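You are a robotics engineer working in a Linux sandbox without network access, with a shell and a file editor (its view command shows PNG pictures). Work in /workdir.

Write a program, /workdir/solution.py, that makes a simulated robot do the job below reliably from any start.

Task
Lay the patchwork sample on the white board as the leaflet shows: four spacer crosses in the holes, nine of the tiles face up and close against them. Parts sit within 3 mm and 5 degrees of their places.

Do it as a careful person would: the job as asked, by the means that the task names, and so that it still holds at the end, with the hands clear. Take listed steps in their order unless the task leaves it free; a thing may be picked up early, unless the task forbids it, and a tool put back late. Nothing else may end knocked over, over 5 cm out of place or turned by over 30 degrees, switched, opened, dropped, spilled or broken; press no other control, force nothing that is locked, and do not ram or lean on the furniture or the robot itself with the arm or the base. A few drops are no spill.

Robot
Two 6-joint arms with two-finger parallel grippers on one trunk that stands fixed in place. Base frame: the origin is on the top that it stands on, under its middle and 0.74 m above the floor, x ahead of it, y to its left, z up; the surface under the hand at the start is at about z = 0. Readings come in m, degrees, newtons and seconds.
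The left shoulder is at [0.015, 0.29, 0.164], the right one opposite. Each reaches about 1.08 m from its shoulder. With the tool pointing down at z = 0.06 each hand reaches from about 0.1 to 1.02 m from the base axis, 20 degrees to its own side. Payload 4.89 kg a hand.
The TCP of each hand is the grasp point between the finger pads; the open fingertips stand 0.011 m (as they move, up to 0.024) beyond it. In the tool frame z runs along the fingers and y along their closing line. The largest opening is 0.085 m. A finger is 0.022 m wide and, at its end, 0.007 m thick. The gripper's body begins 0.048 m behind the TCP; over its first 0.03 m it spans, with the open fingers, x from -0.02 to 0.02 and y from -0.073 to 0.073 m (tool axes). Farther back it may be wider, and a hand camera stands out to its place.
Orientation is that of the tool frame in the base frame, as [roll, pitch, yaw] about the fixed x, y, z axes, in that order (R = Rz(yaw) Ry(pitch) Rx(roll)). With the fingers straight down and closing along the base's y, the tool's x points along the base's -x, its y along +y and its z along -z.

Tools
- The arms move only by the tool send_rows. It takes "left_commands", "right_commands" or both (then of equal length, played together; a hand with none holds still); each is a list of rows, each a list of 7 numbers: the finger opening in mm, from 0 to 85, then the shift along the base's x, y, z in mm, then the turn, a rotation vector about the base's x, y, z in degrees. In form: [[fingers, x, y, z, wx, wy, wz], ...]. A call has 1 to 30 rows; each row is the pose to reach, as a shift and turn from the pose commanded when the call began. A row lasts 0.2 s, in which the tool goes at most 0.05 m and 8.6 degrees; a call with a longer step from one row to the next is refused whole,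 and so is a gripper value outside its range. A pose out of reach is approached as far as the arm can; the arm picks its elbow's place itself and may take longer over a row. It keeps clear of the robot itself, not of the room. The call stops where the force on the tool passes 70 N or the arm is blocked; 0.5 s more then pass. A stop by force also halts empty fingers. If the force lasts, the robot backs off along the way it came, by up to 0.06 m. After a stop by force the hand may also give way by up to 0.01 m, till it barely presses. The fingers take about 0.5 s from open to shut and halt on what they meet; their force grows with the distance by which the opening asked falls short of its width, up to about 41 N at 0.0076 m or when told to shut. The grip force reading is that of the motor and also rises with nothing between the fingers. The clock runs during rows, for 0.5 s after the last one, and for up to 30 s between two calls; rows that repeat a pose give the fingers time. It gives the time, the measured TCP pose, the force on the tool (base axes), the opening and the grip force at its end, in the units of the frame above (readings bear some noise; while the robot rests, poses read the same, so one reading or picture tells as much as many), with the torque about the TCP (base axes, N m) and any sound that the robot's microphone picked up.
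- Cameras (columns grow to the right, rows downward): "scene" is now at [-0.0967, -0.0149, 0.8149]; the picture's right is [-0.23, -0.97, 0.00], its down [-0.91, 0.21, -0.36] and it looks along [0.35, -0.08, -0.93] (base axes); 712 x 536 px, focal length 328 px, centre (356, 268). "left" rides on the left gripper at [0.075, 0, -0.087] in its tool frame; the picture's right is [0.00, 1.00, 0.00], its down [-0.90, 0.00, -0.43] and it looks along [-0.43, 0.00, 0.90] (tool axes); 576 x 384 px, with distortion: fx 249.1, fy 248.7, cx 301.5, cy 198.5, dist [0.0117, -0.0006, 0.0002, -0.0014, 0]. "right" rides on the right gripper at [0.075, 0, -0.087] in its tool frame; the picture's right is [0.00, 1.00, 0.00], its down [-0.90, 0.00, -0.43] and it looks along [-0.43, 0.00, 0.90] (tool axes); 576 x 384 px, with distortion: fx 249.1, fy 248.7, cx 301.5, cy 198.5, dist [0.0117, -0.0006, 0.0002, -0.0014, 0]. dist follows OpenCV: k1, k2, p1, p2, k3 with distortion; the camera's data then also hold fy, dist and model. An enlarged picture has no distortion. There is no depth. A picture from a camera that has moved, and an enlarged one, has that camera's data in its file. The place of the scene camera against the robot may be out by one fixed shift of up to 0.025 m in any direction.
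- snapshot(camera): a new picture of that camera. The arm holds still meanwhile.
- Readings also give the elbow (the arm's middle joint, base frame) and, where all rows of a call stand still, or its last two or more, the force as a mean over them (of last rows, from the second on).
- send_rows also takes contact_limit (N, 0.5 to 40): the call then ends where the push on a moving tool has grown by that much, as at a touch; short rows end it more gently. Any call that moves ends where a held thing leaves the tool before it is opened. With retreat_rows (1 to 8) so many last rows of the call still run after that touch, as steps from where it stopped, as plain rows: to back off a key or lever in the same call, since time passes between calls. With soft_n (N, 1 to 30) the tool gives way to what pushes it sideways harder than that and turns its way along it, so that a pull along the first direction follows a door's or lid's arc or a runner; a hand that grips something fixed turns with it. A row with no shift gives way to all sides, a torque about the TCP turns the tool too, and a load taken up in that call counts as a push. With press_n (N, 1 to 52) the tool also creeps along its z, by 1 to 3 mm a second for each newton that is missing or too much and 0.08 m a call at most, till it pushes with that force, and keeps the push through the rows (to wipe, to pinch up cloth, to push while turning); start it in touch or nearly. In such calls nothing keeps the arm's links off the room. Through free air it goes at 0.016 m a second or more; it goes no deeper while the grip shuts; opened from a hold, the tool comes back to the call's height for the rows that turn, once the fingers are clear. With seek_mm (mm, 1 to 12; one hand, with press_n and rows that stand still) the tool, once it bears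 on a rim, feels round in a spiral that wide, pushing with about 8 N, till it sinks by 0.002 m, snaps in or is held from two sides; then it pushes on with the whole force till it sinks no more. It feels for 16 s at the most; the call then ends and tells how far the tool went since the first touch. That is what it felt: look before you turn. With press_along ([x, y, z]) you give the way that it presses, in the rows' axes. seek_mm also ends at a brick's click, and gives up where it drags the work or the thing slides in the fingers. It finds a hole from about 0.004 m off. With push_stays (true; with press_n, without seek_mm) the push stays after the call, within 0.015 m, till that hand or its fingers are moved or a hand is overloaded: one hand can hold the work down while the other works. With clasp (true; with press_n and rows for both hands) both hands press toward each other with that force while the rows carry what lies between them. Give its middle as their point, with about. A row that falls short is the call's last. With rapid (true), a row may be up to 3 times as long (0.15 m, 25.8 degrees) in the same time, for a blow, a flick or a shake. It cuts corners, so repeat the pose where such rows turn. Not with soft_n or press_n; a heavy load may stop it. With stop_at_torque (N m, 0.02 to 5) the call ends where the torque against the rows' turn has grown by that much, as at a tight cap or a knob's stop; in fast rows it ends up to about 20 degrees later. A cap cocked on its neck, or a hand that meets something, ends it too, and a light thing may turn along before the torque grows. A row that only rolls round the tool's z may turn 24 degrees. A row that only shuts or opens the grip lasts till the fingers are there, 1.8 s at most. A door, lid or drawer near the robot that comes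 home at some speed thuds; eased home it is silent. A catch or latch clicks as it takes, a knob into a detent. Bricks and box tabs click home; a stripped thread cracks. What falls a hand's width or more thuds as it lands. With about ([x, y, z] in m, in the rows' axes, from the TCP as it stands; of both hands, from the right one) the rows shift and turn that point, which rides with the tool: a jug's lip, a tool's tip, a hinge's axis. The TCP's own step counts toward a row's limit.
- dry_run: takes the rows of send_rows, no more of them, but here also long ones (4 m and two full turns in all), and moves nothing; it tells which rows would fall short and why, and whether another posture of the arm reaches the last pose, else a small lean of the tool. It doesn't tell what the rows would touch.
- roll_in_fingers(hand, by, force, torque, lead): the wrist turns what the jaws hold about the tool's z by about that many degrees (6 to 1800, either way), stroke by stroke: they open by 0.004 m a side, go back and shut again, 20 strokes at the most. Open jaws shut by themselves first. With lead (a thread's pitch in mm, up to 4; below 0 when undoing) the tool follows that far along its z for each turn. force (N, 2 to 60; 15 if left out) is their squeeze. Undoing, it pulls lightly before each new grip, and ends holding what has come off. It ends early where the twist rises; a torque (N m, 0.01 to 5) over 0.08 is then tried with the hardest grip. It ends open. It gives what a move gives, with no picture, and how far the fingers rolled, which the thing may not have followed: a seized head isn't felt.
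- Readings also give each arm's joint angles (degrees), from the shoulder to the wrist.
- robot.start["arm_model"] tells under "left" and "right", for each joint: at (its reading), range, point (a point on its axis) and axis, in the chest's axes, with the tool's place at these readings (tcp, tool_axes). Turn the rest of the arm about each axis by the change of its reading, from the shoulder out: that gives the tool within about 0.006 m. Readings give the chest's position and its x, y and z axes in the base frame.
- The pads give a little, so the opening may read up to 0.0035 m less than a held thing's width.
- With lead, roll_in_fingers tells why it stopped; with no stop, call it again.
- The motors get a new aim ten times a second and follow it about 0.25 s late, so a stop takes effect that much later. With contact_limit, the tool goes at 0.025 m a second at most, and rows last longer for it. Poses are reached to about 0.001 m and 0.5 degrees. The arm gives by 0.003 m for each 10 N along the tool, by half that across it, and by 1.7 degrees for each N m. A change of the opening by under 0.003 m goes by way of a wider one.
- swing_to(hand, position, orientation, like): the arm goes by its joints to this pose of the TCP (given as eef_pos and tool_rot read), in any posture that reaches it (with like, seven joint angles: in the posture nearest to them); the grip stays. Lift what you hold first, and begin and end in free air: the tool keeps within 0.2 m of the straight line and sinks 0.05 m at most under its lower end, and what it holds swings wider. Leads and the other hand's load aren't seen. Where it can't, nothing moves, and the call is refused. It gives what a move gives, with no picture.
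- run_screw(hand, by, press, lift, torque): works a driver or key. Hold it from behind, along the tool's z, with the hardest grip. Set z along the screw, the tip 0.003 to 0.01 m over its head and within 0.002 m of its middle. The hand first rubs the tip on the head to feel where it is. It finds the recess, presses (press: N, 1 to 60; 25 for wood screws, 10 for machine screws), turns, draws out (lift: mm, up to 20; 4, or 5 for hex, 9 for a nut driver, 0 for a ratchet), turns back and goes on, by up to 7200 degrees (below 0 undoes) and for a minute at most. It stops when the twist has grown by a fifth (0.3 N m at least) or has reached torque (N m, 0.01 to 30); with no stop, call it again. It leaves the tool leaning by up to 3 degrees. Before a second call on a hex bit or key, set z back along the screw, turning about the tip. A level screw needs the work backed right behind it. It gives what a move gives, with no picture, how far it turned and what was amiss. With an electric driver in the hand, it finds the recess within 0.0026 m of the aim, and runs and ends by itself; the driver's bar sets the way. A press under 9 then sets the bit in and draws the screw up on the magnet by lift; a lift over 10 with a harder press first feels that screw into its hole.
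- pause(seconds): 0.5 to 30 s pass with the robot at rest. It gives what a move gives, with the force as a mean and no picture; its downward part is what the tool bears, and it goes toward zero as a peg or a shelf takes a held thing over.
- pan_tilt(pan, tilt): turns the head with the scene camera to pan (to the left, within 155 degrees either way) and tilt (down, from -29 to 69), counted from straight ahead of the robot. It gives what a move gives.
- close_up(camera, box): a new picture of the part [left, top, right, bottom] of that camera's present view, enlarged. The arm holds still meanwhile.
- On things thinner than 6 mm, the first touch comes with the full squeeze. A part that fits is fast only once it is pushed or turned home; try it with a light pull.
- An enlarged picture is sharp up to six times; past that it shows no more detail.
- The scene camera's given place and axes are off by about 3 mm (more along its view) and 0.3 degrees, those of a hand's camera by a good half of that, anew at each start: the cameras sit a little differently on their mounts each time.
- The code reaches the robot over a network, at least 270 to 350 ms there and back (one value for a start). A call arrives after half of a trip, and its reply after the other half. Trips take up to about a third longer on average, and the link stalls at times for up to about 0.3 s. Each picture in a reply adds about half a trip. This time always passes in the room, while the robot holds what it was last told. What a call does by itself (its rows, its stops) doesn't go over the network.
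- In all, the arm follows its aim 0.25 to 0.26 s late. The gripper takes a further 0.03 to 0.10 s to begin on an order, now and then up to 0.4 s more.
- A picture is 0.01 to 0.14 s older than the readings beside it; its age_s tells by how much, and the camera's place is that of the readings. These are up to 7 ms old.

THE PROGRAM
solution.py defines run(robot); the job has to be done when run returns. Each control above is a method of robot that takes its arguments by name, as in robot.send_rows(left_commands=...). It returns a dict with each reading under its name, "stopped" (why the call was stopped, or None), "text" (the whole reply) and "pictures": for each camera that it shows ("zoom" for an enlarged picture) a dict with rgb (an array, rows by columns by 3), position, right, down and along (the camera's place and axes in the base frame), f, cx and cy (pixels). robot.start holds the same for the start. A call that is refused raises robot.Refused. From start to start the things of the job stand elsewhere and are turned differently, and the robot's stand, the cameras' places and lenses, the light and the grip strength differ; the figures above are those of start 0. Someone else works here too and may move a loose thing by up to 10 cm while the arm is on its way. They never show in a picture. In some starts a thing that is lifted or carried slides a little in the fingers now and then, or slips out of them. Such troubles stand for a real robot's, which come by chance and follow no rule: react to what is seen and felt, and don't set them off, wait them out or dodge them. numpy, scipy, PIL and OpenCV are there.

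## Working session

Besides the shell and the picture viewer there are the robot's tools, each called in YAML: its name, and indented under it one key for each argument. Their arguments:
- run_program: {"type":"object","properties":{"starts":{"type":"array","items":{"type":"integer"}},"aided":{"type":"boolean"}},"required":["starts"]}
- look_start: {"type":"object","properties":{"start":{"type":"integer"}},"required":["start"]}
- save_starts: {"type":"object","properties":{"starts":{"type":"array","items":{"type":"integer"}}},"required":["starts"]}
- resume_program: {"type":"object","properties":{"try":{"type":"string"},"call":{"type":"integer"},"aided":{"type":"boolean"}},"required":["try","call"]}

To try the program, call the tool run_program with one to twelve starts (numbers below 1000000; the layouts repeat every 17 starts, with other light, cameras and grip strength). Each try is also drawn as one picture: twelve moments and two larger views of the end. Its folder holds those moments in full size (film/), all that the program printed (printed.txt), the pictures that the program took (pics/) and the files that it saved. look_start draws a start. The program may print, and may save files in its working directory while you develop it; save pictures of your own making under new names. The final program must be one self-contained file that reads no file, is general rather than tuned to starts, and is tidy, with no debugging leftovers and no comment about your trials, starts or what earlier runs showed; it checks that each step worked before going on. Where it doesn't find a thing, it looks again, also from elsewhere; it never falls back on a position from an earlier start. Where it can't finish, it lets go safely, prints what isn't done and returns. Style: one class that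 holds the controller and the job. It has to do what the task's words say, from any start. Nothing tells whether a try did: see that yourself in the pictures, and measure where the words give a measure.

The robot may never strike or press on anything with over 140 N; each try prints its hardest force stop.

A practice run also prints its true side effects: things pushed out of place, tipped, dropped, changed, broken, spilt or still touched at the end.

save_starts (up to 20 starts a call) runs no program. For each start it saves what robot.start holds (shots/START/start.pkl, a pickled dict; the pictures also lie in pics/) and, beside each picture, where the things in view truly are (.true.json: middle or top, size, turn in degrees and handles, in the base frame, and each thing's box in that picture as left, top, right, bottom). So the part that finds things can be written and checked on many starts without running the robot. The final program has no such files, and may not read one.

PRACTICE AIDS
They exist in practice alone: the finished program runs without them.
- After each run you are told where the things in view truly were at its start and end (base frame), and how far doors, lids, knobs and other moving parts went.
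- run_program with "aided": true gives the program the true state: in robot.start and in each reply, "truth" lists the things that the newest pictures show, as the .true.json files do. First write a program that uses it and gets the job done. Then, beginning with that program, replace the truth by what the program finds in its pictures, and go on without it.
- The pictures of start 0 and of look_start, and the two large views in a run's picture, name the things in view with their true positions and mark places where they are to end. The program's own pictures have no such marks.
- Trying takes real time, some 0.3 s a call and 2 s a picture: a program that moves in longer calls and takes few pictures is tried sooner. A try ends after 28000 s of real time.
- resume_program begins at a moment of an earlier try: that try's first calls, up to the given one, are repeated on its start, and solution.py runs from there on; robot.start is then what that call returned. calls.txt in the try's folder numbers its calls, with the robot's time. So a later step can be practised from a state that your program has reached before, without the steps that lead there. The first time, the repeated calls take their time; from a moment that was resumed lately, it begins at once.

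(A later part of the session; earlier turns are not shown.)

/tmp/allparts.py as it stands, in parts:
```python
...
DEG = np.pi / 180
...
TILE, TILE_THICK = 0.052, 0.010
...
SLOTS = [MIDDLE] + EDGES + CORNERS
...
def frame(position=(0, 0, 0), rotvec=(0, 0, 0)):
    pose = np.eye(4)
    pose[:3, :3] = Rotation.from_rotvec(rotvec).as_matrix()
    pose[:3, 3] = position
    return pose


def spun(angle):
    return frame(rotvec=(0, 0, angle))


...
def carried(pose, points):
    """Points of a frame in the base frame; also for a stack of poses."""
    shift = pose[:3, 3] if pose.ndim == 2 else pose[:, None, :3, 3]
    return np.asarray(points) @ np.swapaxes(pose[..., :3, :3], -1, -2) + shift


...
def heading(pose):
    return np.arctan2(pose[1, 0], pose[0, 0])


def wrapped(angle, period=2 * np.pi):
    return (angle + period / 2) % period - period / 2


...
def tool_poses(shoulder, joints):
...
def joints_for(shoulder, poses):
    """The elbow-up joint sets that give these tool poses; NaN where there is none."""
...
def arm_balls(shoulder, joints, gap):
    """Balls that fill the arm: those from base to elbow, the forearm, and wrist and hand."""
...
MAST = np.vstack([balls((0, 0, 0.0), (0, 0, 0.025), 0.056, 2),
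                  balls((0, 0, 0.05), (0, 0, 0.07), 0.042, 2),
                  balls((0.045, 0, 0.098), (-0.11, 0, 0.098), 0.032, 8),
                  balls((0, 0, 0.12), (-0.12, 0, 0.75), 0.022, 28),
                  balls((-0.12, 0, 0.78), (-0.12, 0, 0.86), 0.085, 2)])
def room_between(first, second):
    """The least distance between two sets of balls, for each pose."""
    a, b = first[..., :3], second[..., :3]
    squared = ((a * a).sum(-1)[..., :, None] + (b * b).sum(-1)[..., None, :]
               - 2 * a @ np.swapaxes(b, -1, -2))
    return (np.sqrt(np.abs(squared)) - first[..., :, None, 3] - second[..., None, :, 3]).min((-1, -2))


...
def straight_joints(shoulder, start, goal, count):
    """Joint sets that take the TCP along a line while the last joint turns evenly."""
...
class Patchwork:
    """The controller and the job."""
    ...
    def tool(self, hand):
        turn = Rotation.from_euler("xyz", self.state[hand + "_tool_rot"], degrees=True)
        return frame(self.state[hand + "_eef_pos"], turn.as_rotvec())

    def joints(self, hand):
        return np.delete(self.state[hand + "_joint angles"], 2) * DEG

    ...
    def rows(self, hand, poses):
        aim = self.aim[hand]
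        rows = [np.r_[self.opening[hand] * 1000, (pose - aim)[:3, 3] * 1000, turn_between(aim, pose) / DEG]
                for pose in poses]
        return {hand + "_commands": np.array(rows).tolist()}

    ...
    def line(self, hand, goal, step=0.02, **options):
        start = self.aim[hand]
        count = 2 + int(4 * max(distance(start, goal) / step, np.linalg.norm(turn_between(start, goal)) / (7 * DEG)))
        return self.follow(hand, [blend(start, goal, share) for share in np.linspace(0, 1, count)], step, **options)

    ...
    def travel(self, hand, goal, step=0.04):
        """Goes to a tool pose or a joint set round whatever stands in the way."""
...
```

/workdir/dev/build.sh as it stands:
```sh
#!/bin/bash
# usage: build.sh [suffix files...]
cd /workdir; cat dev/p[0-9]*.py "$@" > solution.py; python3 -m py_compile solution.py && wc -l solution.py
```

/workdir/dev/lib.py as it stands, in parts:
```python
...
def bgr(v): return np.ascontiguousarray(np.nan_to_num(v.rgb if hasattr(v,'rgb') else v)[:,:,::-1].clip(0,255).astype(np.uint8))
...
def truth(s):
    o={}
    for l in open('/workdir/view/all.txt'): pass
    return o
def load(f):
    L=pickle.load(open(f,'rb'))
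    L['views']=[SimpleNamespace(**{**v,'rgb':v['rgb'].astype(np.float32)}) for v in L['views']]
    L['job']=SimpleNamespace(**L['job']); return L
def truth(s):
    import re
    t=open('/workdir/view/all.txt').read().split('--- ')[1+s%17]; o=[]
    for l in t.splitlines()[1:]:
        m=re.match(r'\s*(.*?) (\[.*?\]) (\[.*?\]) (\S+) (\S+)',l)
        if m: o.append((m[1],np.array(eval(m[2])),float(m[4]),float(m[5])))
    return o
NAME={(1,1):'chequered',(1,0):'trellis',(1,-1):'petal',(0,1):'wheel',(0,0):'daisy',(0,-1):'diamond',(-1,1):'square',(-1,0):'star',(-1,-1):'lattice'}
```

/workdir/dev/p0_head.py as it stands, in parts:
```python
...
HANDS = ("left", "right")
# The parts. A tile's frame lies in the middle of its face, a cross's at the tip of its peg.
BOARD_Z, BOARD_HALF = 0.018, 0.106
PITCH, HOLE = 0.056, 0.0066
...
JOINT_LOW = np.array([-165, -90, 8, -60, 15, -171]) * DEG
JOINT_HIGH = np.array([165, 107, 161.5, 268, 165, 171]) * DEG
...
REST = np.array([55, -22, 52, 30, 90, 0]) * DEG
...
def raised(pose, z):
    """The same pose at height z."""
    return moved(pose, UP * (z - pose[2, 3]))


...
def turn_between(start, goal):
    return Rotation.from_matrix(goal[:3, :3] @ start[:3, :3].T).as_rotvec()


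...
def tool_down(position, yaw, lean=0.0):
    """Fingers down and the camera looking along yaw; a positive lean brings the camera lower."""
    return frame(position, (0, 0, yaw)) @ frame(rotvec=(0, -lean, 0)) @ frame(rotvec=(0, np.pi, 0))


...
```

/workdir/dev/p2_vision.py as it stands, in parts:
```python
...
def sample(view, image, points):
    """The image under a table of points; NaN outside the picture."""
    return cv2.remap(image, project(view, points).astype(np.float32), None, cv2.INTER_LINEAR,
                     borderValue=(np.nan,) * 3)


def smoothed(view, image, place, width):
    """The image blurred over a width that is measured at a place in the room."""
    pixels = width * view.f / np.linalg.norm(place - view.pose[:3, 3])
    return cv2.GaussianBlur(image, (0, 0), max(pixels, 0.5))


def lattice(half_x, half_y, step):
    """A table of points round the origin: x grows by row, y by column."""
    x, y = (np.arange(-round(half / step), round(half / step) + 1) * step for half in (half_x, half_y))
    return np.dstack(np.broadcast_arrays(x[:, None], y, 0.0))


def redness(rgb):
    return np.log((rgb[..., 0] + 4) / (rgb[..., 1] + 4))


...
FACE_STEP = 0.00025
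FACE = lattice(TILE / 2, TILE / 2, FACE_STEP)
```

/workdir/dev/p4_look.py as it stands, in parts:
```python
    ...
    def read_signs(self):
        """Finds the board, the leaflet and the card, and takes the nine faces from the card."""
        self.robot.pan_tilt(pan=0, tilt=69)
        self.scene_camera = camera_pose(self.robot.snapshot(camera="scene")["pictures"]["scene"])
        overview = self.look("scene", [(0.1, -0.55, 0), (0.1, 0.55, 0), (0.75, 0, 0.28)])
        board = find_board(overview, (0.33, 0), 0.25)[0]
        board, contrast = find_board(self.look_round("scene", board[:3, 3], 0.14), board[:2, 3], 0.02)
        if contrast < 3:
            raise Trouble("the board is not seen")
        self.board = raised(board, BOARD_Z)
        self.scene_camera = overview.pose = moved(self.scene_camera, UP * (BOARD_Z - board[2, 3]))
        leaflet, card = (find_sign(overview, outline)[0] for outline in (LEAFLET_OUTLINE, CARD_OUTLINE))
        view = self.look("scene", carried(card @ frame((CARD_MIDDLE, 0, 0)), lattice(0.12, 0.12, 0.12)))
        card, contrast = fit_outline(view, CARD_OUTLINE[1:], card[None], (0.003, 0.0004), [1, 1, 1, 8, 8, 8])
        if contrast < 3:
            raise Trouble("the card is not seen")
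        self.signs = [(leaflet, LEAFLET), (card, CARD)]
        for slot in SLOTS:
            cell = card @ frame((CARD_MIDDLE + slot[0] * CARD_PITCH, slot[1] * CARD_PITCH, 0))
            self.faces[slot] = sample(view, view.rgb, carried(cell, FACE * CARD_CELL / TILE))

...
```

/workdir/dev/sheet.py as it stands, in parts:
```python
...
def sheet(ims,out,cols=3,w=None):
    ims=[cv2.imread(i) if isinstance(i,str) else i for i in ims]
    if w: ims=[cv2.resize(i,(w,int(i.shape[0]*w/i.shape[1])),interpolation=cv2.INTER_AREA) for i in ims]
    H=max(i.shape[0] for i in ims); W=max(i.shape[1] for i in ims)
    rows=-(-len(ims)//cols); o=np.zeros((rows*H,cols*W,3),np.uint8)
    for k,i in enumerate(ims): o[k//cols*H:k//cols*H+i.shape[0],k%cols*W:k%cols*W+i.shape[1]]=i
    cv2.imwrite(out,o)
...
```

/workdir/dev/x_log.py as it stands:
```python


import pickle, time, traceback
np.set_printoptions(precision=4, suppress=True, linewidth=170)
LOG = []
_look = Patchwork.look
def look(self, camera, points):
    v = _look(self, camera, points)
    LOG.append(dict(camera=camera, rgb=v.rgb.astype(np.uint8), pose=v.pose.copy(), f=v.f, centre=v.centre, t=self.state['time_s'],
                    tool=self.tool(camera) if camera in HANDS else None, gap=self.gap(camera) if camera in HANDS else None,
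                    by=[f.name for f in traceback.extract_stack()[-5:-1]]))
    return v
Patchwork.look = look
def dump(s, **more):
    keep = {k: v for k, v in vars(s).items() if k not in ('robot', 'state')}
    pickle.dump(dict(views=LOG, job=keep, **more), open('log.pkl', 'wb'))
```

View /workdir/view/a.png

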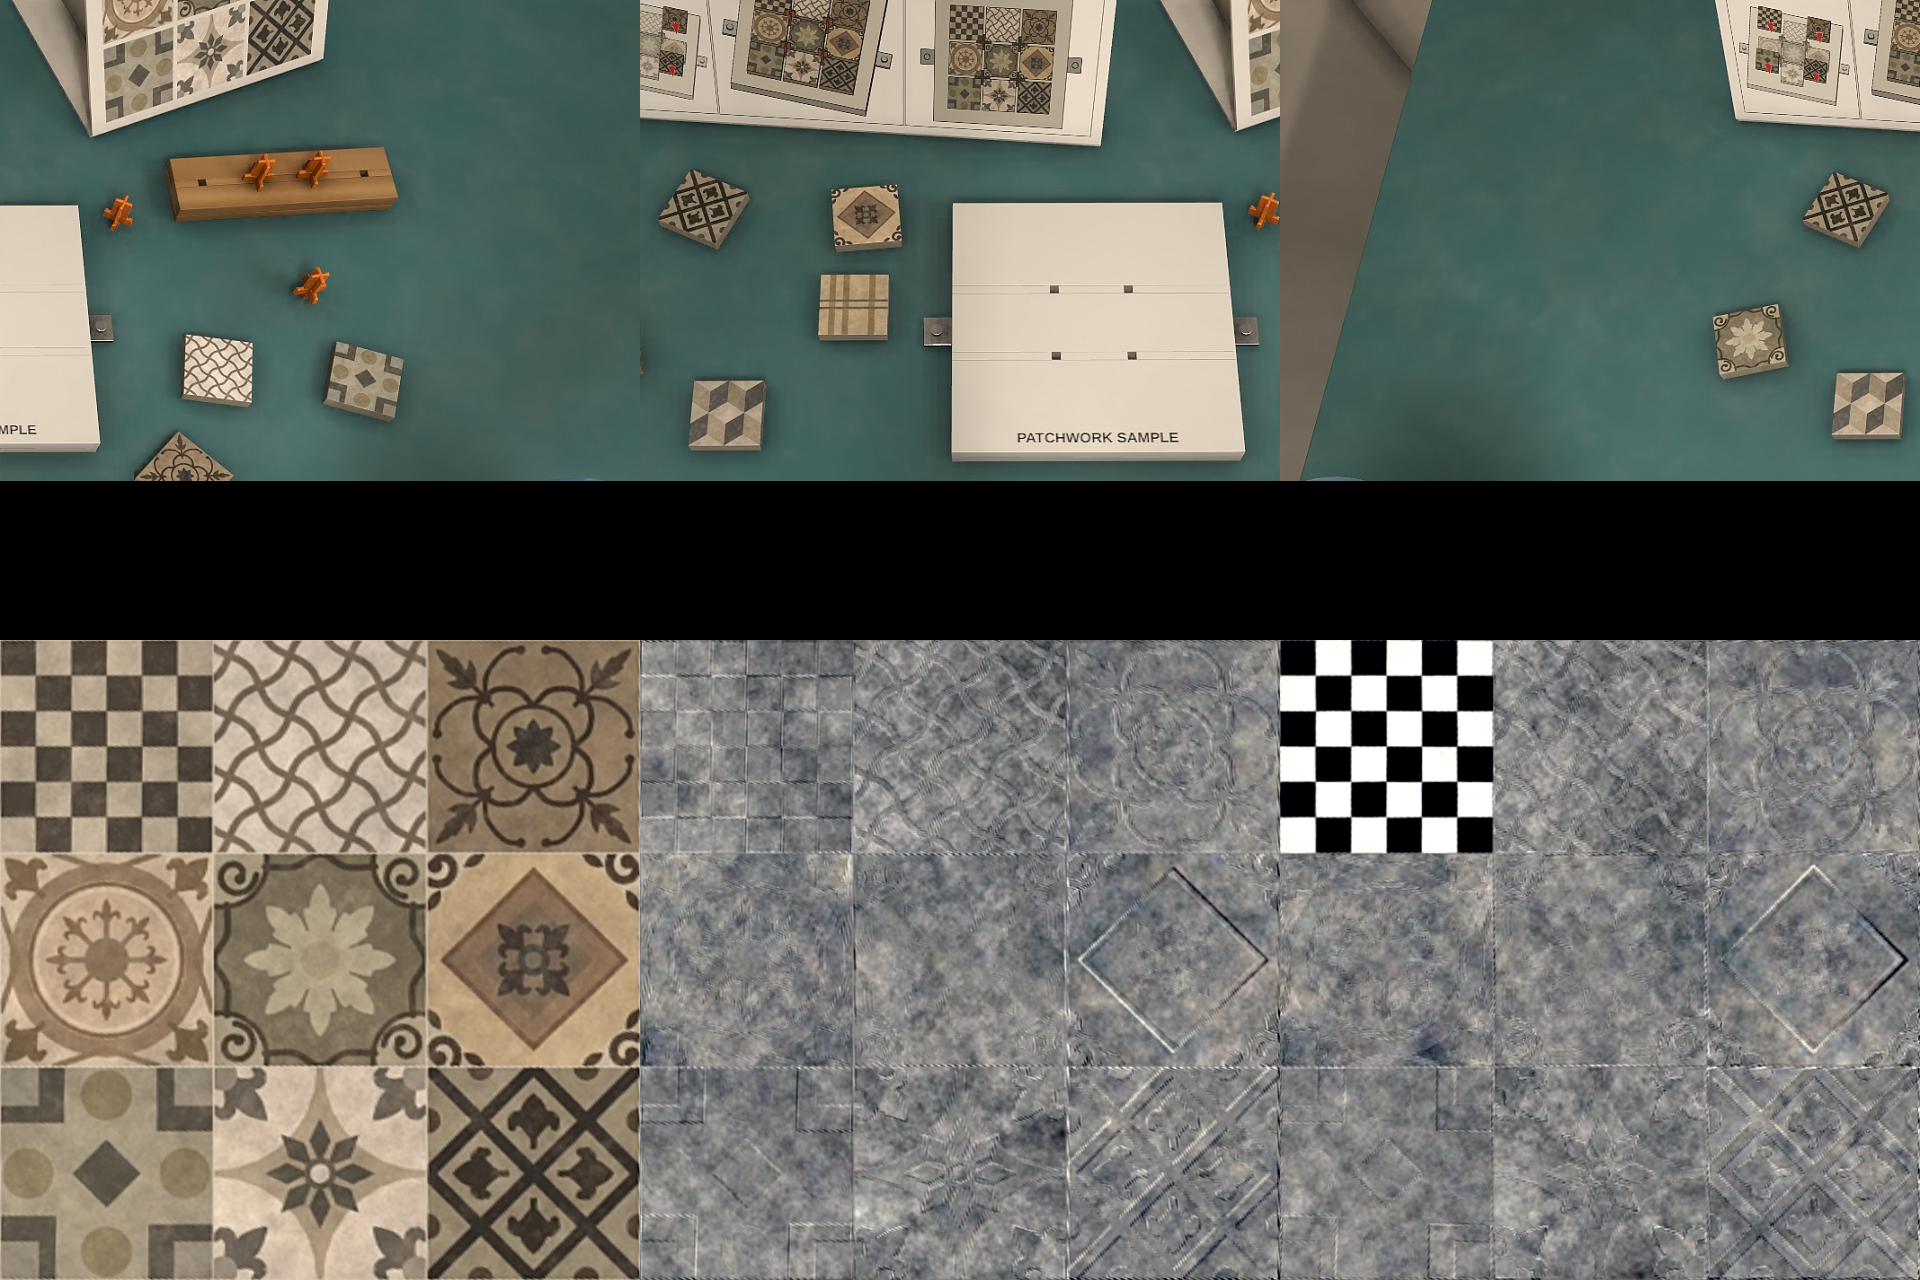

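```bash
cd /workdir; cat >> dev/p2_vision.py <<'EOF'


def texture(patch, width):
    """The pattern in a patch of a face, free of brightness and soft shadows; width is in samples."""
    patch = np.nan_to_num(patch, nan=np.nanmean(patch) if np.isfinite(patch).any() else 0.0)
    detail = cv2.GaussianBlur(patch, (0, 0), width) - cv2.GaussianBlur(patch, (0, 0), 12)
    return detail / (detail.std() + 0.1)


def match_faces(view, faces, middle, reach):
    """For each face, the level pose within reach of middle at which the picture is most like it."""
    step = 5 * FACE_STEP
    grey = smoothed(view, view.rgb.mean(2), middle, 0.6 * step)
    small = {slot: cv2.GaussianBlur(face, (0, 0), 3)[9:-9:5, 9:-9:5].copy() for slot, face in faces.items()}
    points = lattice(reach + TILE / 2, reach + TILE / 2, step)
    grain = np.random.default_rng(0).normal(0, 3, points.shape[:2]).astype(np.float32)
    best = {slot: (-1.0, None) for slot in faces}
    for yaw in np.arange(0, 180, 5) * DEG:
        turned = frame(middle) @ spun(yaw)
        plan = np.nan_to_num(sample(view, grey, carried(turned, points))) + grain
        for slot, face in small.items():
            _, score, _, (column, row) = cv2.minMaxLoc(cv2.matchTemplate(plan, face, cv2.TM_CCOEFF_NORMED))
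            if score > best[slot][0]:
                best[slot] = score, turned @ frame(points[row + len(face) // 2, column + len(face) // 2])
    return best


def fit_face(view, face, pose, level=False):
    """Refines a tile's pose; also gives the correlation of picture and face."""
    points, face = FACE[4:-4:2, 4:-4:2], cv2.GaussianBlur(face, (0, 0), 1)[4:-4:2, 4:-4:2]
    grey = smoothed(view, view.rgb.mean(2), pose[:3, 3], FACE_STEP)
    steps = np.diag([0.0002, 0.0002, 0.0005, 0.01, 0.01, 0.01])[[0, 1, 5] if level else slice(None)]

    def seen(change, width):
        return texture(sample(view, grey, carried(pose @ frame(change[:3], change[3:]), points)), width).ravel()

    for width in (3.5, 3.5, 3.5, 3.5, 2, 2, 2, 1, 1, 1):
        wanted, now = texture(face, width).ravel(), seen(np.zeros(6), width)
        slopes = np.array([seen(step, width) - seen(-step, width) for step in steps]) / 2
        weighted = slopes / (1 + 2 * (wanted - now) ** 2)
        change = np.linalg.solve(weighted @ slopes.T + 0.1 * np.eye(len(steps)), weighted @ (wanted - now)) @ steps
        pose = pose @ frame(change[:3], change[3:])
    return pose, np.mean(wanted * seen(np.zeros(6), 1))
EOF
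sed -i 's/self.faces\[slot\] = sample(view, view.rgb, /self.faces[slot] = sample(view, view.rgb.mean(2), /' dev/p4_look.py
cat > dev/t11.py <<'EOF'
from lib import *
ims=[]
for s in (0,3):
    L=load(f'runs/009_start{s}/log.pkl'); V=L['views'][-6:]; F={k:f.mean(2) for k,f in L['job'].faces.items()}; T={t[0].split()[0]:t for t in truth(s)}
    t=time.time(); M=[match_faces(v,F,np.array([x,y,.01]),.28) for v,(x,y) in zip(V,itertools.product((.08,.42),(-.39,0,.39)))]; print(time.time()-t)
    for slot in SLOTS:
        sc=[m[slot][0] for m in M]; k=np.argmax(sc); p,c=fit_face(V[k],F[slot],M[k][slot][1],True); q,d=fit_face(V[k],F[slot],p); tr=T.get(NAME[slot])
        print(NAME[slot].ljust(10),np.round(sc,2),round(c,2),round(d,2),'z',round(q[2,3]*1000,1),'tilt',round(np.arccos(q[2,2])/DEG,1),None if tr is None else (((p[:2,3]-tr[1][:2])*1000).round(1),round(wrapped(heading(p)-tr[2]*DEG,np.pi/2 if slot!=(1,1) else np.pi)/DEG,1)))
    print(time.time()-t)
    v=V[3]; r=redness(cv2.GaussianBlur(v.rgb,(0,0),.7)); b=np.log((v.rgb[...,1]+4)/(v.rgb[...,2]+4))
    ims+= [bgr(v)[100:400,100:500]]+[cv2.applyColorMap(np.clip(x*200,0,255).astype(np.uint8),cv2.COLORMAP_JET)[100:400,100:500] for x in (r,b)]
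    print('board',np.median(redness(V[4].rgb[280:300,400:500])),'table',np.median(r))
sheet(ims,'view/a.png',3,w=600)
EOF
python3 dev/t11.py
```

```text
11.74674916267395
daisy      [0.54 0.55 0.54 0.54 0.53 0.89] 0.97 0.99 z 19.0 tilt 0.3 (array([0. , 3.1]), np.float64(-0.3))
trellis    [0.35 0.27 0.19 0.86 0.29 0.26] 0.96 0.98 z 19.2 tilt 0.1 (array([ 0.1, -2.3]), np.float64(-0.4))
wheel      [0.86 0.38 0.38 0.53 0.37 0.36] 0.96 0.98 z 19.8 tilt 0.3 None
diamond    [0.53 0.47 0.52 0.6  0.97 0.63] 0.97 0.99 z 15.3 tilt 0.3 (array([0.7, 1.5]), np.float64(0.3))
star       [0.4  0.35 0.98 0.52 0.6  0.52] 0.99 0.99 z 18.9 tilt 0.2 (array([-1. ,  3.7]), np.float64(-0.0))
chequered  [0.25 0.94 0.23 0.27 0.28 0.26] 0.98 0.98 z 19.0 tilt 0.2 (array([-2. ,  0.6]), np.float64(89.6))
petal      [0.8  0.48 0.28 0.29 0.34 0.26] 0.94 0.96 z 18.7 tilt 0.3 (array([-1.5, -1.8]), np.float64(0.1))
square     [0.46 0.45 0.39 0.92 0.46 0.42] 0.98 0.99 z 18.2 tilt 0.1 None
lattice    [0.28 0.26 0.27 0.38 0.91 0.9 ] 0.99 0.99 z 18.4 tilt 0.2 (array([0.4, 2.5]), np.float64(-0.4))
13.329198360443115
board 0.06867692 table -0.3133015
10.227500915527344
daisy      [0.53 0.49 0.52 0.54 0.6  0.91] 0.95 0.98 z 15.2 tilt 0.7 (array([0.4, 3.1]), np.float64(-0.1))
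trellis    [0.2  0.25 0.25 0.89 0.87 0.28] 0.98 0.99 z 16.5 tilt 0.3 (array([-0.1, -1.4]), np.float64(-0.1))
wheel      [0.44 0.95 0.37 0.53 0.39 0.36] 0.98 0.99 z 14.8 tilt 0.1 (array([-1.1, -1.6]), np.float64(-0.2))
diamond    [0.54 0.45 0.5  0.65 0.95 0.81] 0.96 0.99 z 17.6 tilt 0.5 (array([1. , 2.2]), np.float64(-0.3))
star       [0.4  0.36 0.38 0.57 0.59 0.94] 0.96 0.97 z 19.0 tilt 0.4 (array([-1.1,  4.5]), np.float64(0.2))
chequered  [0.25 0.93 0.95 0.27 0.95 0.94] 0.99 0.99 z 17.6 tilt 0.4 (array([-1.3,  1.4]), np.float64(-89.8))
petal      [0.52 0.97 0.29 0.3  0.35 0.28] 0.98 0.99 z 16.7 tilt 0.4 (array([-0.5, -1.2]), np.float64(-0.2))
square     [0.5  0.41 0.46 0.93 0.4  0.46] 0.96 0.96 z 14.6 tilt 0.6 (array([-0. , -1.2]), np.float64(0.4))
lattice    [0.3  0.26 0.25 0.29 0.27 0.96] 0.98 0.99 z 19.3 tilt 0.3 (array([0.7, 4.3]), np.float64(-0.1))
12.045740842819214
board 0.06973335 table -0.31298012
```

View /workdir/view/a.png

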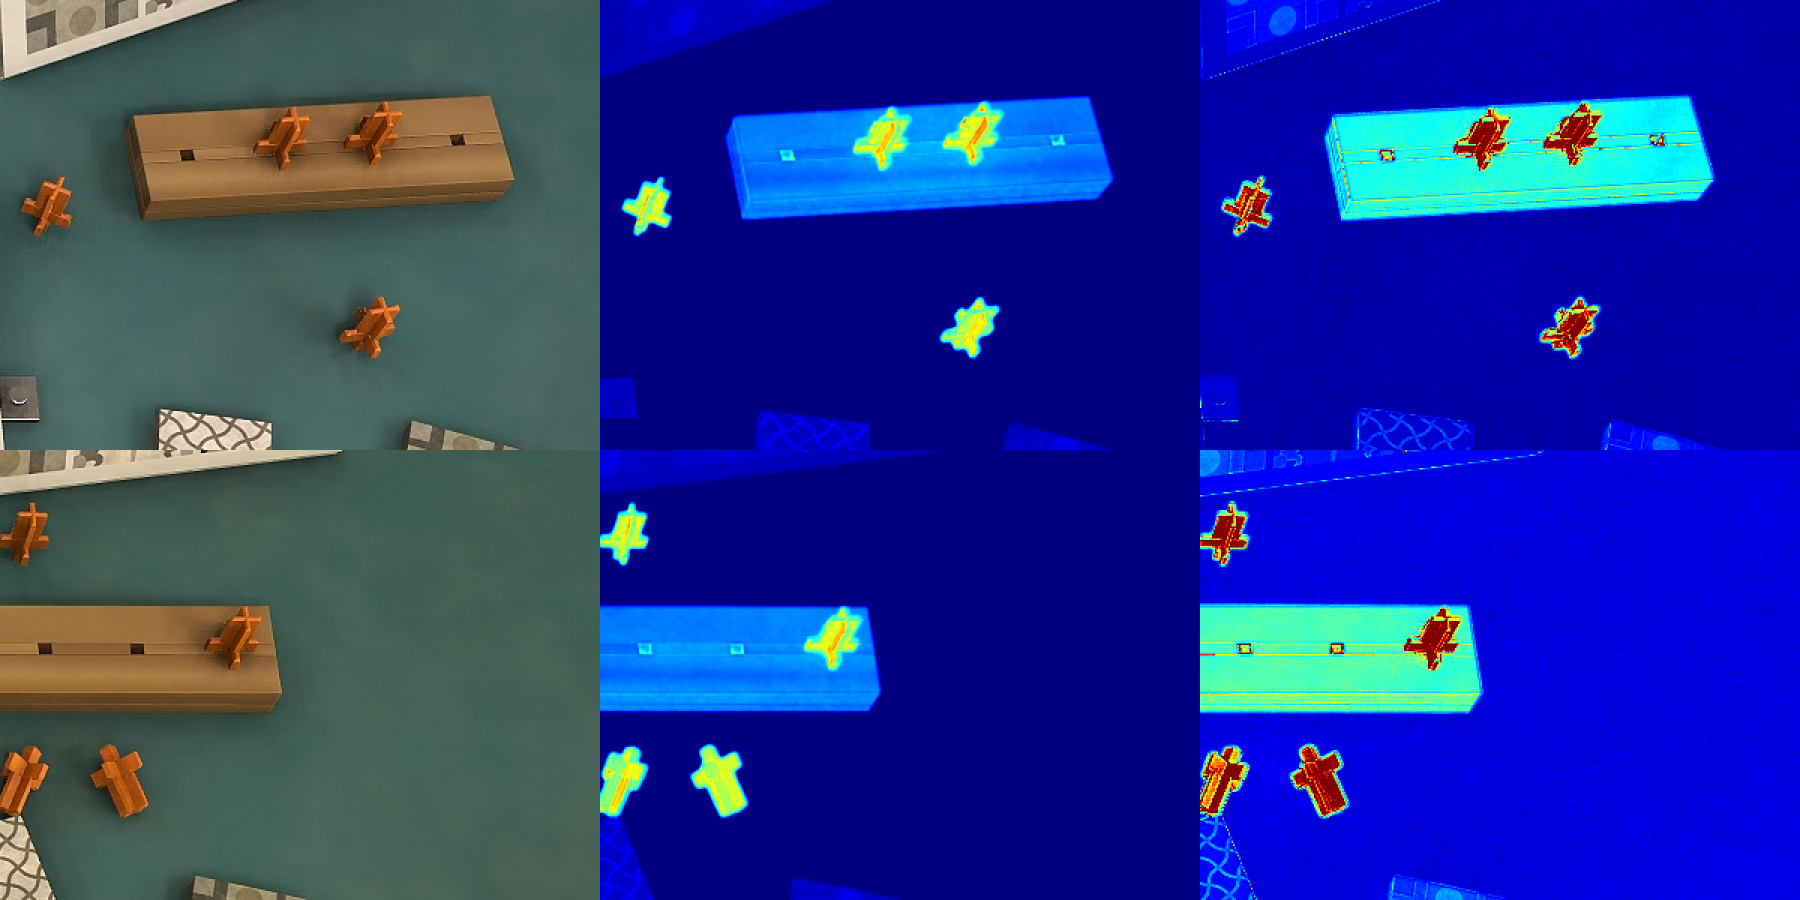

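```bash
cd /workdir; sed -i 's/BOARD_Z, BOARD_HALF = 0.018, 0.106/BOARD_Z, BOARD_HALF = 0.018, 0.105/' dev/p0_head.py
cat > dev/x_exp3.py <<'EOF'

def run(robot):
    s=Patchwork(robot); rng=np.random.default_rng(1); h='right'
    for k in HANDS: s.line(k,raised(s.aim[k],0.40),0.04)
    for k in HANDS: s.travel(k,REST)
    s.travel(h,tool_down((.3,-.1,.2),.6))
    def P(): return s.tool(h)[:3,3]*1000
    for name,opt,n in (('press1',dict(press_n=1),2),('press1_3',dict(press_n=1),3),('along',dict(press_n=1,press_along=[1,0,0]),2),('soft',dict(soft_n=3),2)):
        for i in range(7):
            d=np.r_[rng.uniform(-.8,.8,2),0]; w=rng.uniform(-.4,.4); a=P(); A=s.tool(h); t=s.state['time_s']
            s.state.update(robot.send_rows(right_commands=[[85,*d,0,0,w]]*n,**opt)); b=P(); s.state.update(robot.pause(seconds=.5))
            print(name,d[:2].round(2),round(w,2),'->',(b-a).round(2),(P()-a).round(2),(turn_between(A,s.tool(h))/DEG).round(2),round(s.state['time_s']-t,1))
    s.aim[h]=s.tool(h); s.travel(h,tool_down((.27,-.1,.2),.6))
    out=[]; tries=0
    while len(out)<150 and tries<200000:
        tries+=1
        c=[(.06,-.42),(0,0),(.06,.42)][len(out)%3]; a=rng.uniform(-1.7,1.7); r=rng.uniform(.08,.26)
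        T=tool_down((c[0]+r*np.cos(a),c[1]+r*np.sin(a),.03),rng.uniform(-3.1,3.1),rng.uniform(-.5,.5)*(rng.random()<.6))
        q=joints_for(s.shoulder[h],T[None])
        if np.isnan(q).any() or (q<JOINT_LOW).any() or (q>JOINT_HIGH).any(): continue
        tr,fo,wr=arm_balls(s.shoulder[h],q,.085); mv=np.concatenate([tr[:,6:],fo,wr],1); st=np.concatenate(arm_balls(s.shoulder['left'],s.joints('left')[None],.085),1)
        R=np.array([room_between(tr,wr)[0],room_between(fo,wr[:,11:])[0],room_between(mv,MAST)[0],room_between(mv,st)[0]])
        if not -.01<R.min()<.045 or R.argmin()!=[0,2,3][len(out)%3] or np.sort(R)[1]<.04: continue
        path=tool_poses(s.shoulder[h],straight_joints(s.shoulder[h],s.joints(h),joints_for(s.shoulder[h],raised(T,.1)[None])[0],8))
        if np.isnan(path).any(): continue
        try: txt=robot.dry_run(**s.rows(h,list(path[1:])+[T]))['text']
        except robot.Refused as e: txt='REFUSED '+str(e)
        out.append((R,T,txt))
    dump(s,out=out)
EOF
dev/build.sh dev/x_log.py dev/x_exp3.py
```

```text
668 solution.py
```

run_program:
  starts: [1]

```text
start 1: the program ran to its end; ended at 145 s after 212 calls; force stops 0; side effects: none; picture: runs/010_start1/film.png
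truly, at the start (base frame, m): spacer cross middle [0.361, -0.224, 0.018], turned -143.0 degrees; spacer cross middle [0.375, -0.277, 0.018], turned -125.0 degrees; spacer cross middle [0.282, -0.369, 0.018], turned 140.0 degrees; spacer cross middle [0.321, -0.458, 0.018], turned 176.0 degrees; daisy tile middle [0.329, 0.241, 0.005], turned -100.0 degrees; trellis tile middle [0.295, -0.231, 0.005], turned -74.0 degrees; star tile middle [0.06, 0.15, 0.005], turned 135.0 degrees; wheel tile middle [0.06, -0.244, 0.005], turned 144.0 degrees; diamond tile middle [0.418, 0.141, 0.005], turned 77.0 degrees; chequered tile middle [0.168, 0.088, 0.005], turned -19.0 degrees; petal tile middle [0.12, -0.069, 0.005], turned -76.0 degrees; lattice tile middle [0.428, 0.217, 0.005], turned -88.0 degrees; pattern card middle [0.566, -0.371, 0.111], turned -86.0 degrees; leaflet middle [0.577, 0.074, 0.133], turned -87.0 degrees; spacer stand middle [0.42, -0.31, 0.009], turned -90.0 degrees; striped tile middle [0.34, 0.13, 0.005], turned -90.0 degrees
truly, at the end (base frame, m): spacer cross middle [0.361, -0.224, 0.018], turned -143.0 degrees; spacer cross middle [0.375, -0.277, 0.018], turned -125.0 degrees; spacer cross middle [0.282, -0.369, 0.018], turned 140.0 degrees; spacer cross middle [0.321, -0.458, 0.018], turned 176.0 degrees; daisy tile middle [0.329, 0.241, 0.005], turned -100.0 degrees; trellis tile middle [0.295, -0.231, 0.005], turned -74.0 degrees; star tile middle [0.06, 0.15, 0.005], turned 135.0 degrees; wheel tile middle [0.06, -0.244, 0.005], turned 144.0 degrees; diamond tile middle [0.418, 0.141, 0.005], turned 77.0 degrees; chequered tile middle [0.168, 0.088, 0.005], turned -19.0 degrees; petal tile middle [0.12, -0.069, 0.005], turned -76.0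 degrees; square pattern tile middle [0.179, -0.4, 0.005], turned 3.0 degrees; lattice tile middle [0.428, 0.217, 0.005], turned -88.0 degrees; striped tile middle [0.34, 0.13, 0.005], turned -90.0 degrees; spacer stand middle [0.42, -0.31, 0.009], turned -90.0 degrees; leaflet middle [0.577, 0.074, 0.133], turned -87.0 degrees
press1 [0.02 0.72] -0.28 -> [-0.1  1.4 -1.2] [-0.1  1.3 -1.1] [ 0.06 -0.08  0.1 ] 2.6
press1 [ 0.72 -0.3 ] -0.06 -> [ 1.2 -0.1  0.1] [ 1.1 -0.1  0.1] [0. 0. 0.] 2.6
press1 [ 0.52 -0.15] 0.04 -> [-0.1  0.  -1. ] [-0.1  0.  -1. ] [0. 0. 0.] 2.9
press1 [-0.76  0.41] 0.03 -> [-0.4  0.2 -0.7] [-0.4  0.2 -0.7] [0. 0. 0.] 2.5
press1 [-0.27  0.46] -0.16 -> [-0.1 -0.3 -1.1] [-0.1 -0.2 -1. ] [-0.  -0.  -0.6] 2.6
press1 [-0.07 -0.59] -0.08 -> [ 0.1 -0.1 -1.1] [ 0.2  0.  -0.9] [0. 0. 0.] 2.6
press1 [-0.47 -0.38] 0.2 -> [-1.4 -1.  -0.2] [-1.4 -1.  -0.2] [-0.   0.   0.1] 2.6
press1_3 [-0.35 -0.02] 0.38 -> [ 0.1  0.  -1.1] [ 0.1  0.  -1.1] [-0.   0.   0.5] 2.7
press1_3 [0.74 0.36] 0.03 -> [ 0.2  1.  -1.1] [ 0.2  1.  -1.1] [ 0.  -0.  -0.1] 2.9
press1_3 [-0.36 -0.54] 0.38 -> [ 0.1 -0.8 -1.9] [ 0.1 -0.8 -1.9] [-0.  -0.   0.5] 2.7
press1_3 [ 0.03 -0.61] 0.1 -> [-0.1 -0.2 -1. ] [-0.1 -0.2 -1. ] [0. 0. 0.] 2.9
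press1_3 [0.44 0.18] 0.33 -> [ 1.   0.  -1.3] [ 1.   0.  -1.3] [-0.   0.   0.5] 2.8
press1_3 [-0.74  0.05] -0.03 -> [-1.1  0.3 -0.8] [-1.1  0.3 -0.8] [0. 0. 0.] 2.7
press1_3 [-0.7   0.23] 0.28 -> [-1.   0.1 -1. ] [-1.   0.1 -1. ] [0. 0. 0.] 2.8
along [ 0.15 -0.38] 0.27 -> [ 1.  -0.6 -0.1] [ 1.  -0.6 -0.1] [0.  0.  0.5] 2.6
along [0.02 0.02] 0.2 -> [-0.1  0.  -0.1] [ 0.5 -0.1  0. ] [0. 0. 0.] 2.7
along [-0.56  0.51] 0.15 -> [ 0.   0.  -0.1] [ 0.   0.  -0.1] [-0.  -0.   0.5] 2.6
along [ 0.46 -0.49] 0.24 -> [ 0.9 -0.3  0. ] [ 0.9 -0.3  0. ] [0. 0. 0.] 2.6
along [-0.49 -0.67] 0.28 -> [0. 0. 0.] [0.  0.1 0. ] [0.  0.  0.5] 2.8
along [0.58 0.6 ] -0.02 -> [ 0.9 -0.2  0.1] [ 0.9 -0.2  0.1] [0. 0. 0.] 2.6
along [-0.36 -0.79] 0.12 -> [ 1.2 -0.1  0. ] [1.2 0.  0.1] [0. 0. 0.] 2.6
soft [0.35 0.54] -0.17 -> [0. 0. 0.] [ 0.  -0.1  0. ] [0. 0. 0.] 2.6
soft [-0.46  0.22] 0.24 -> [0.  0.1 0. ] [0. 0. 0.] [0. 0. 0.] 2.6
soft [ 0.74 -0.56] -0.01 -> [0. 0. 0.] [0. 0. 0.] [0. 0. 0.] 2.6
soft [ 0.63 -0.12] 0.07 -> [ 1.1 -0.3 -0.2] [ 1.1 -0.3 -0.2] [0. 0. 0.] 2.6
soft [-0.76  0.28] 0.34 -> [-1.5  0.1  0.1] [-1.5  0.1  0.1] [ 0.  -0.   0.5] 2.5
soft [0.52 0.62] 0.13 -> [1.1 0.6 0.1] [1.1 0.6 0.1] [0. 0. 0.] 2.6
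soft [-0.41  0.43] -0.23 -> [0. 0. 0.] [0. 0. 0.] [0. 0. 0.] 2.5
```

```bash
cd /workdir; cat > dev/t12.py <<'EOF'
from lib import *
L=pickle.load(open('runs/010_start1/log.pkl','rb'))['out']
print(len(L))
from collections import Counter
import re
print(Counter(re.sub(r'[-\d.]+','#',t)[:330] for _,_,t in L).most_common(4))
for k in (0,2,3):
    print(k,' '.join(f"{R[k]*1000:.0f}{'+' if 'every row' in t else 'X'}" for R,T,t in sorted(L,key=lambda o:o[0][k]) if R.argmin()==k))
EOF
python3 dev/t12.py
```

```text
150
[('every row is in reach', 76), ("right hand would fall short: row # (row #: the arm would meet the robot's body; short by # m and # degrees; no clear posture reaches the last pose from here; it does with the tool turned by [#, #, #] degrees about the base axes)", 29), ('right hand would fall short: row #, # (row #: the arm would meet the other arm; short by # m and # degrees; no clear posture reaches the last pose from here; it does with the tool turned by [#, #, #] degrees about the base axes)', 12), ('right hand would fall short: row #, # (row #: the arm would meet the other arm; short by # m and # degrees; no clear posture reaches the last pose from here)', 5)]
0 -7X -3X 2X 16X 19X 19X 20X 21X 22+ 23X 23X 23X 24X 24X 24X 25X 25X 26X 26X 28X 28X 29X 29X 29X 29X 29X 29X 30X 30X 31X 31X 32X 32X 32X 33X 35X 36X 37+ 37+ 38+ 38X 39+ 40+ 40X 41+ 42+ 42+ 43+ 44X 44X
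2 -10+ -9+ -9X -8+ -6+ -4+ -4X -4+ -3+ -2X -0+ 0+ 1+ 2+ 2+ 4+ 6+ 6+ 7+ 7+ 8+ 9+ 9+ 10+ 10+ 13+ 16+ 16+ 17+ 17+ 17X 18+ 18+ 21+ 22+ 23+ 24+ 25+ 26+ 28+ 29+ 30+ 30+ 32+ 33+ 33+ 38X 39+ 40+ 44+
3 -8X -7X -6X -3X -1X 3X 3X 4X 4X 5X 7X 9X 9X 12X 12X 12X 12X 13X 14X 14X 16+ 16X 18+ 19+ 21+ 23+ 24X 24X 25X 26X 26+ 26X 27+ 31+ 31X 32X 34+ 35X 35+ 35+ 36+ 37+ 37+ 37+ 38+ 41+ 42+ 42+ 43+ 44+
```

```bash
cd /workdir; cat >> dev/t12.py <<'EOF'
for R,T,t in L:
    k=R.argmin()
    if 'every' not in t and R[k]>[.0355,0,.005,.027][k]: print((R*1000).round(),T[:3,3].round(3),T[:3,2].round(2),(joints_for(np.array([.06,-.42,.164]),T[None])/DEG).round(),t[27:130])
EOF
python3 dev/t12.py | tail -n +6
```

```text
[ 44. 101. 257. 433.] [ 0.154 -0.656  0.03 ] [ 0. -0. -1.] [[-100.  -20.  158.  138.   90.  -65.]] : row 4, 5, 6, 7, 8 (row 4: the arm would meet the robot's body; short by 0.077 m and 35.0 degrees; ano
[209. 101.  17. 230.] [0.142 0.039 0.03 ] [-0. -0. -1.] [[  63.   14.  127.  141.   90. -161.]] : row 7, 8 (row 7: joint 6 at its end (1 is at the shoulder); short by 0.004 m and 23.0 degrees; anothe
[286. 101.  63.  35.] [0.154 0.278 0.03 ] [-0. -0. -1.] [[  71.   39.   85.  124.   90. -170.]] : row 7, 8 (row 7: joint 6 at its end (1 is at the shoulder); short by 0.003 m and 15.0 degrees; anothe
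[ 44. 101. 246. 426.] [ 0.175 -0.646  0.03 ] [-0.  0. -1.] [[-95. -20. 158. 138.  90. 141.]] : row 3, 4, 5, 6, 7, 8 (row 3: the arm would meet the robot's body; short by 0.012 m and 7.0 degrees; a
[276. 107.  38. 142.] [0.062 0.085 0.03 ] [-0.23 -0.34 -0.91] [[  71.   26.  105.  107.   84. -166.]] : row 7, 8 (row 7: joint 6 at its end (1 is at the shoulder); short by 0.003 m and 20.0 degrees; anothe
[ 38.  93. 174. 368.] [ 0.209 -0.545  0.03 ] [-0.18  0.08 -0.98] [[-70. -27. 159. 125.  98. 133.]] : row 4, 5, 6, 7, 8 (row 4: the arm would meet the robot's body; short by 0.031 m and 18.0 degrees; ano
[286. 121.  46.  31.] [0.212 0.461 0.03 ] [-0.27  0.27 -0.92] [[ 66.  60.  51. 119.  69. -67.]] : row 8 (row 8: the arm would meet the robot's body; short by 0.004 m and 0.0 degrees; another posture 
[ 40.  98. 208. 383.] [ 0.246 -0.526  0.03 ] [-0.14  0.16 -0.98] [[-64. -21. 155. 123.  93. -15.]] : row 6, 7, 8 (row 6: the arm would meet the robot's body; short by 0.055 m and 10.0 degrees; another p
[ 36. 101. 192. 389.] [ 0.235 -0.576  0.03 ] [-0.01  0.03 -1.  ] [[-76. -25. 159. 132.  90.  -7.]] : row 4, 5, 6, 7, 8 (row 4: the arm would meet the robot's body; short by 0.003 m and 1.0 degrees; no c
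[288. 107.  56.  32.] [0.205 0.353 0.03 ] [-0.02  0.25 -0.97] [[ 68.  44.  80. 138.  84. 154.]] : row 8 (row 8: the arm would meet the robot's body; short by 0.009 m and 0.0 degrees; no clear posture
```

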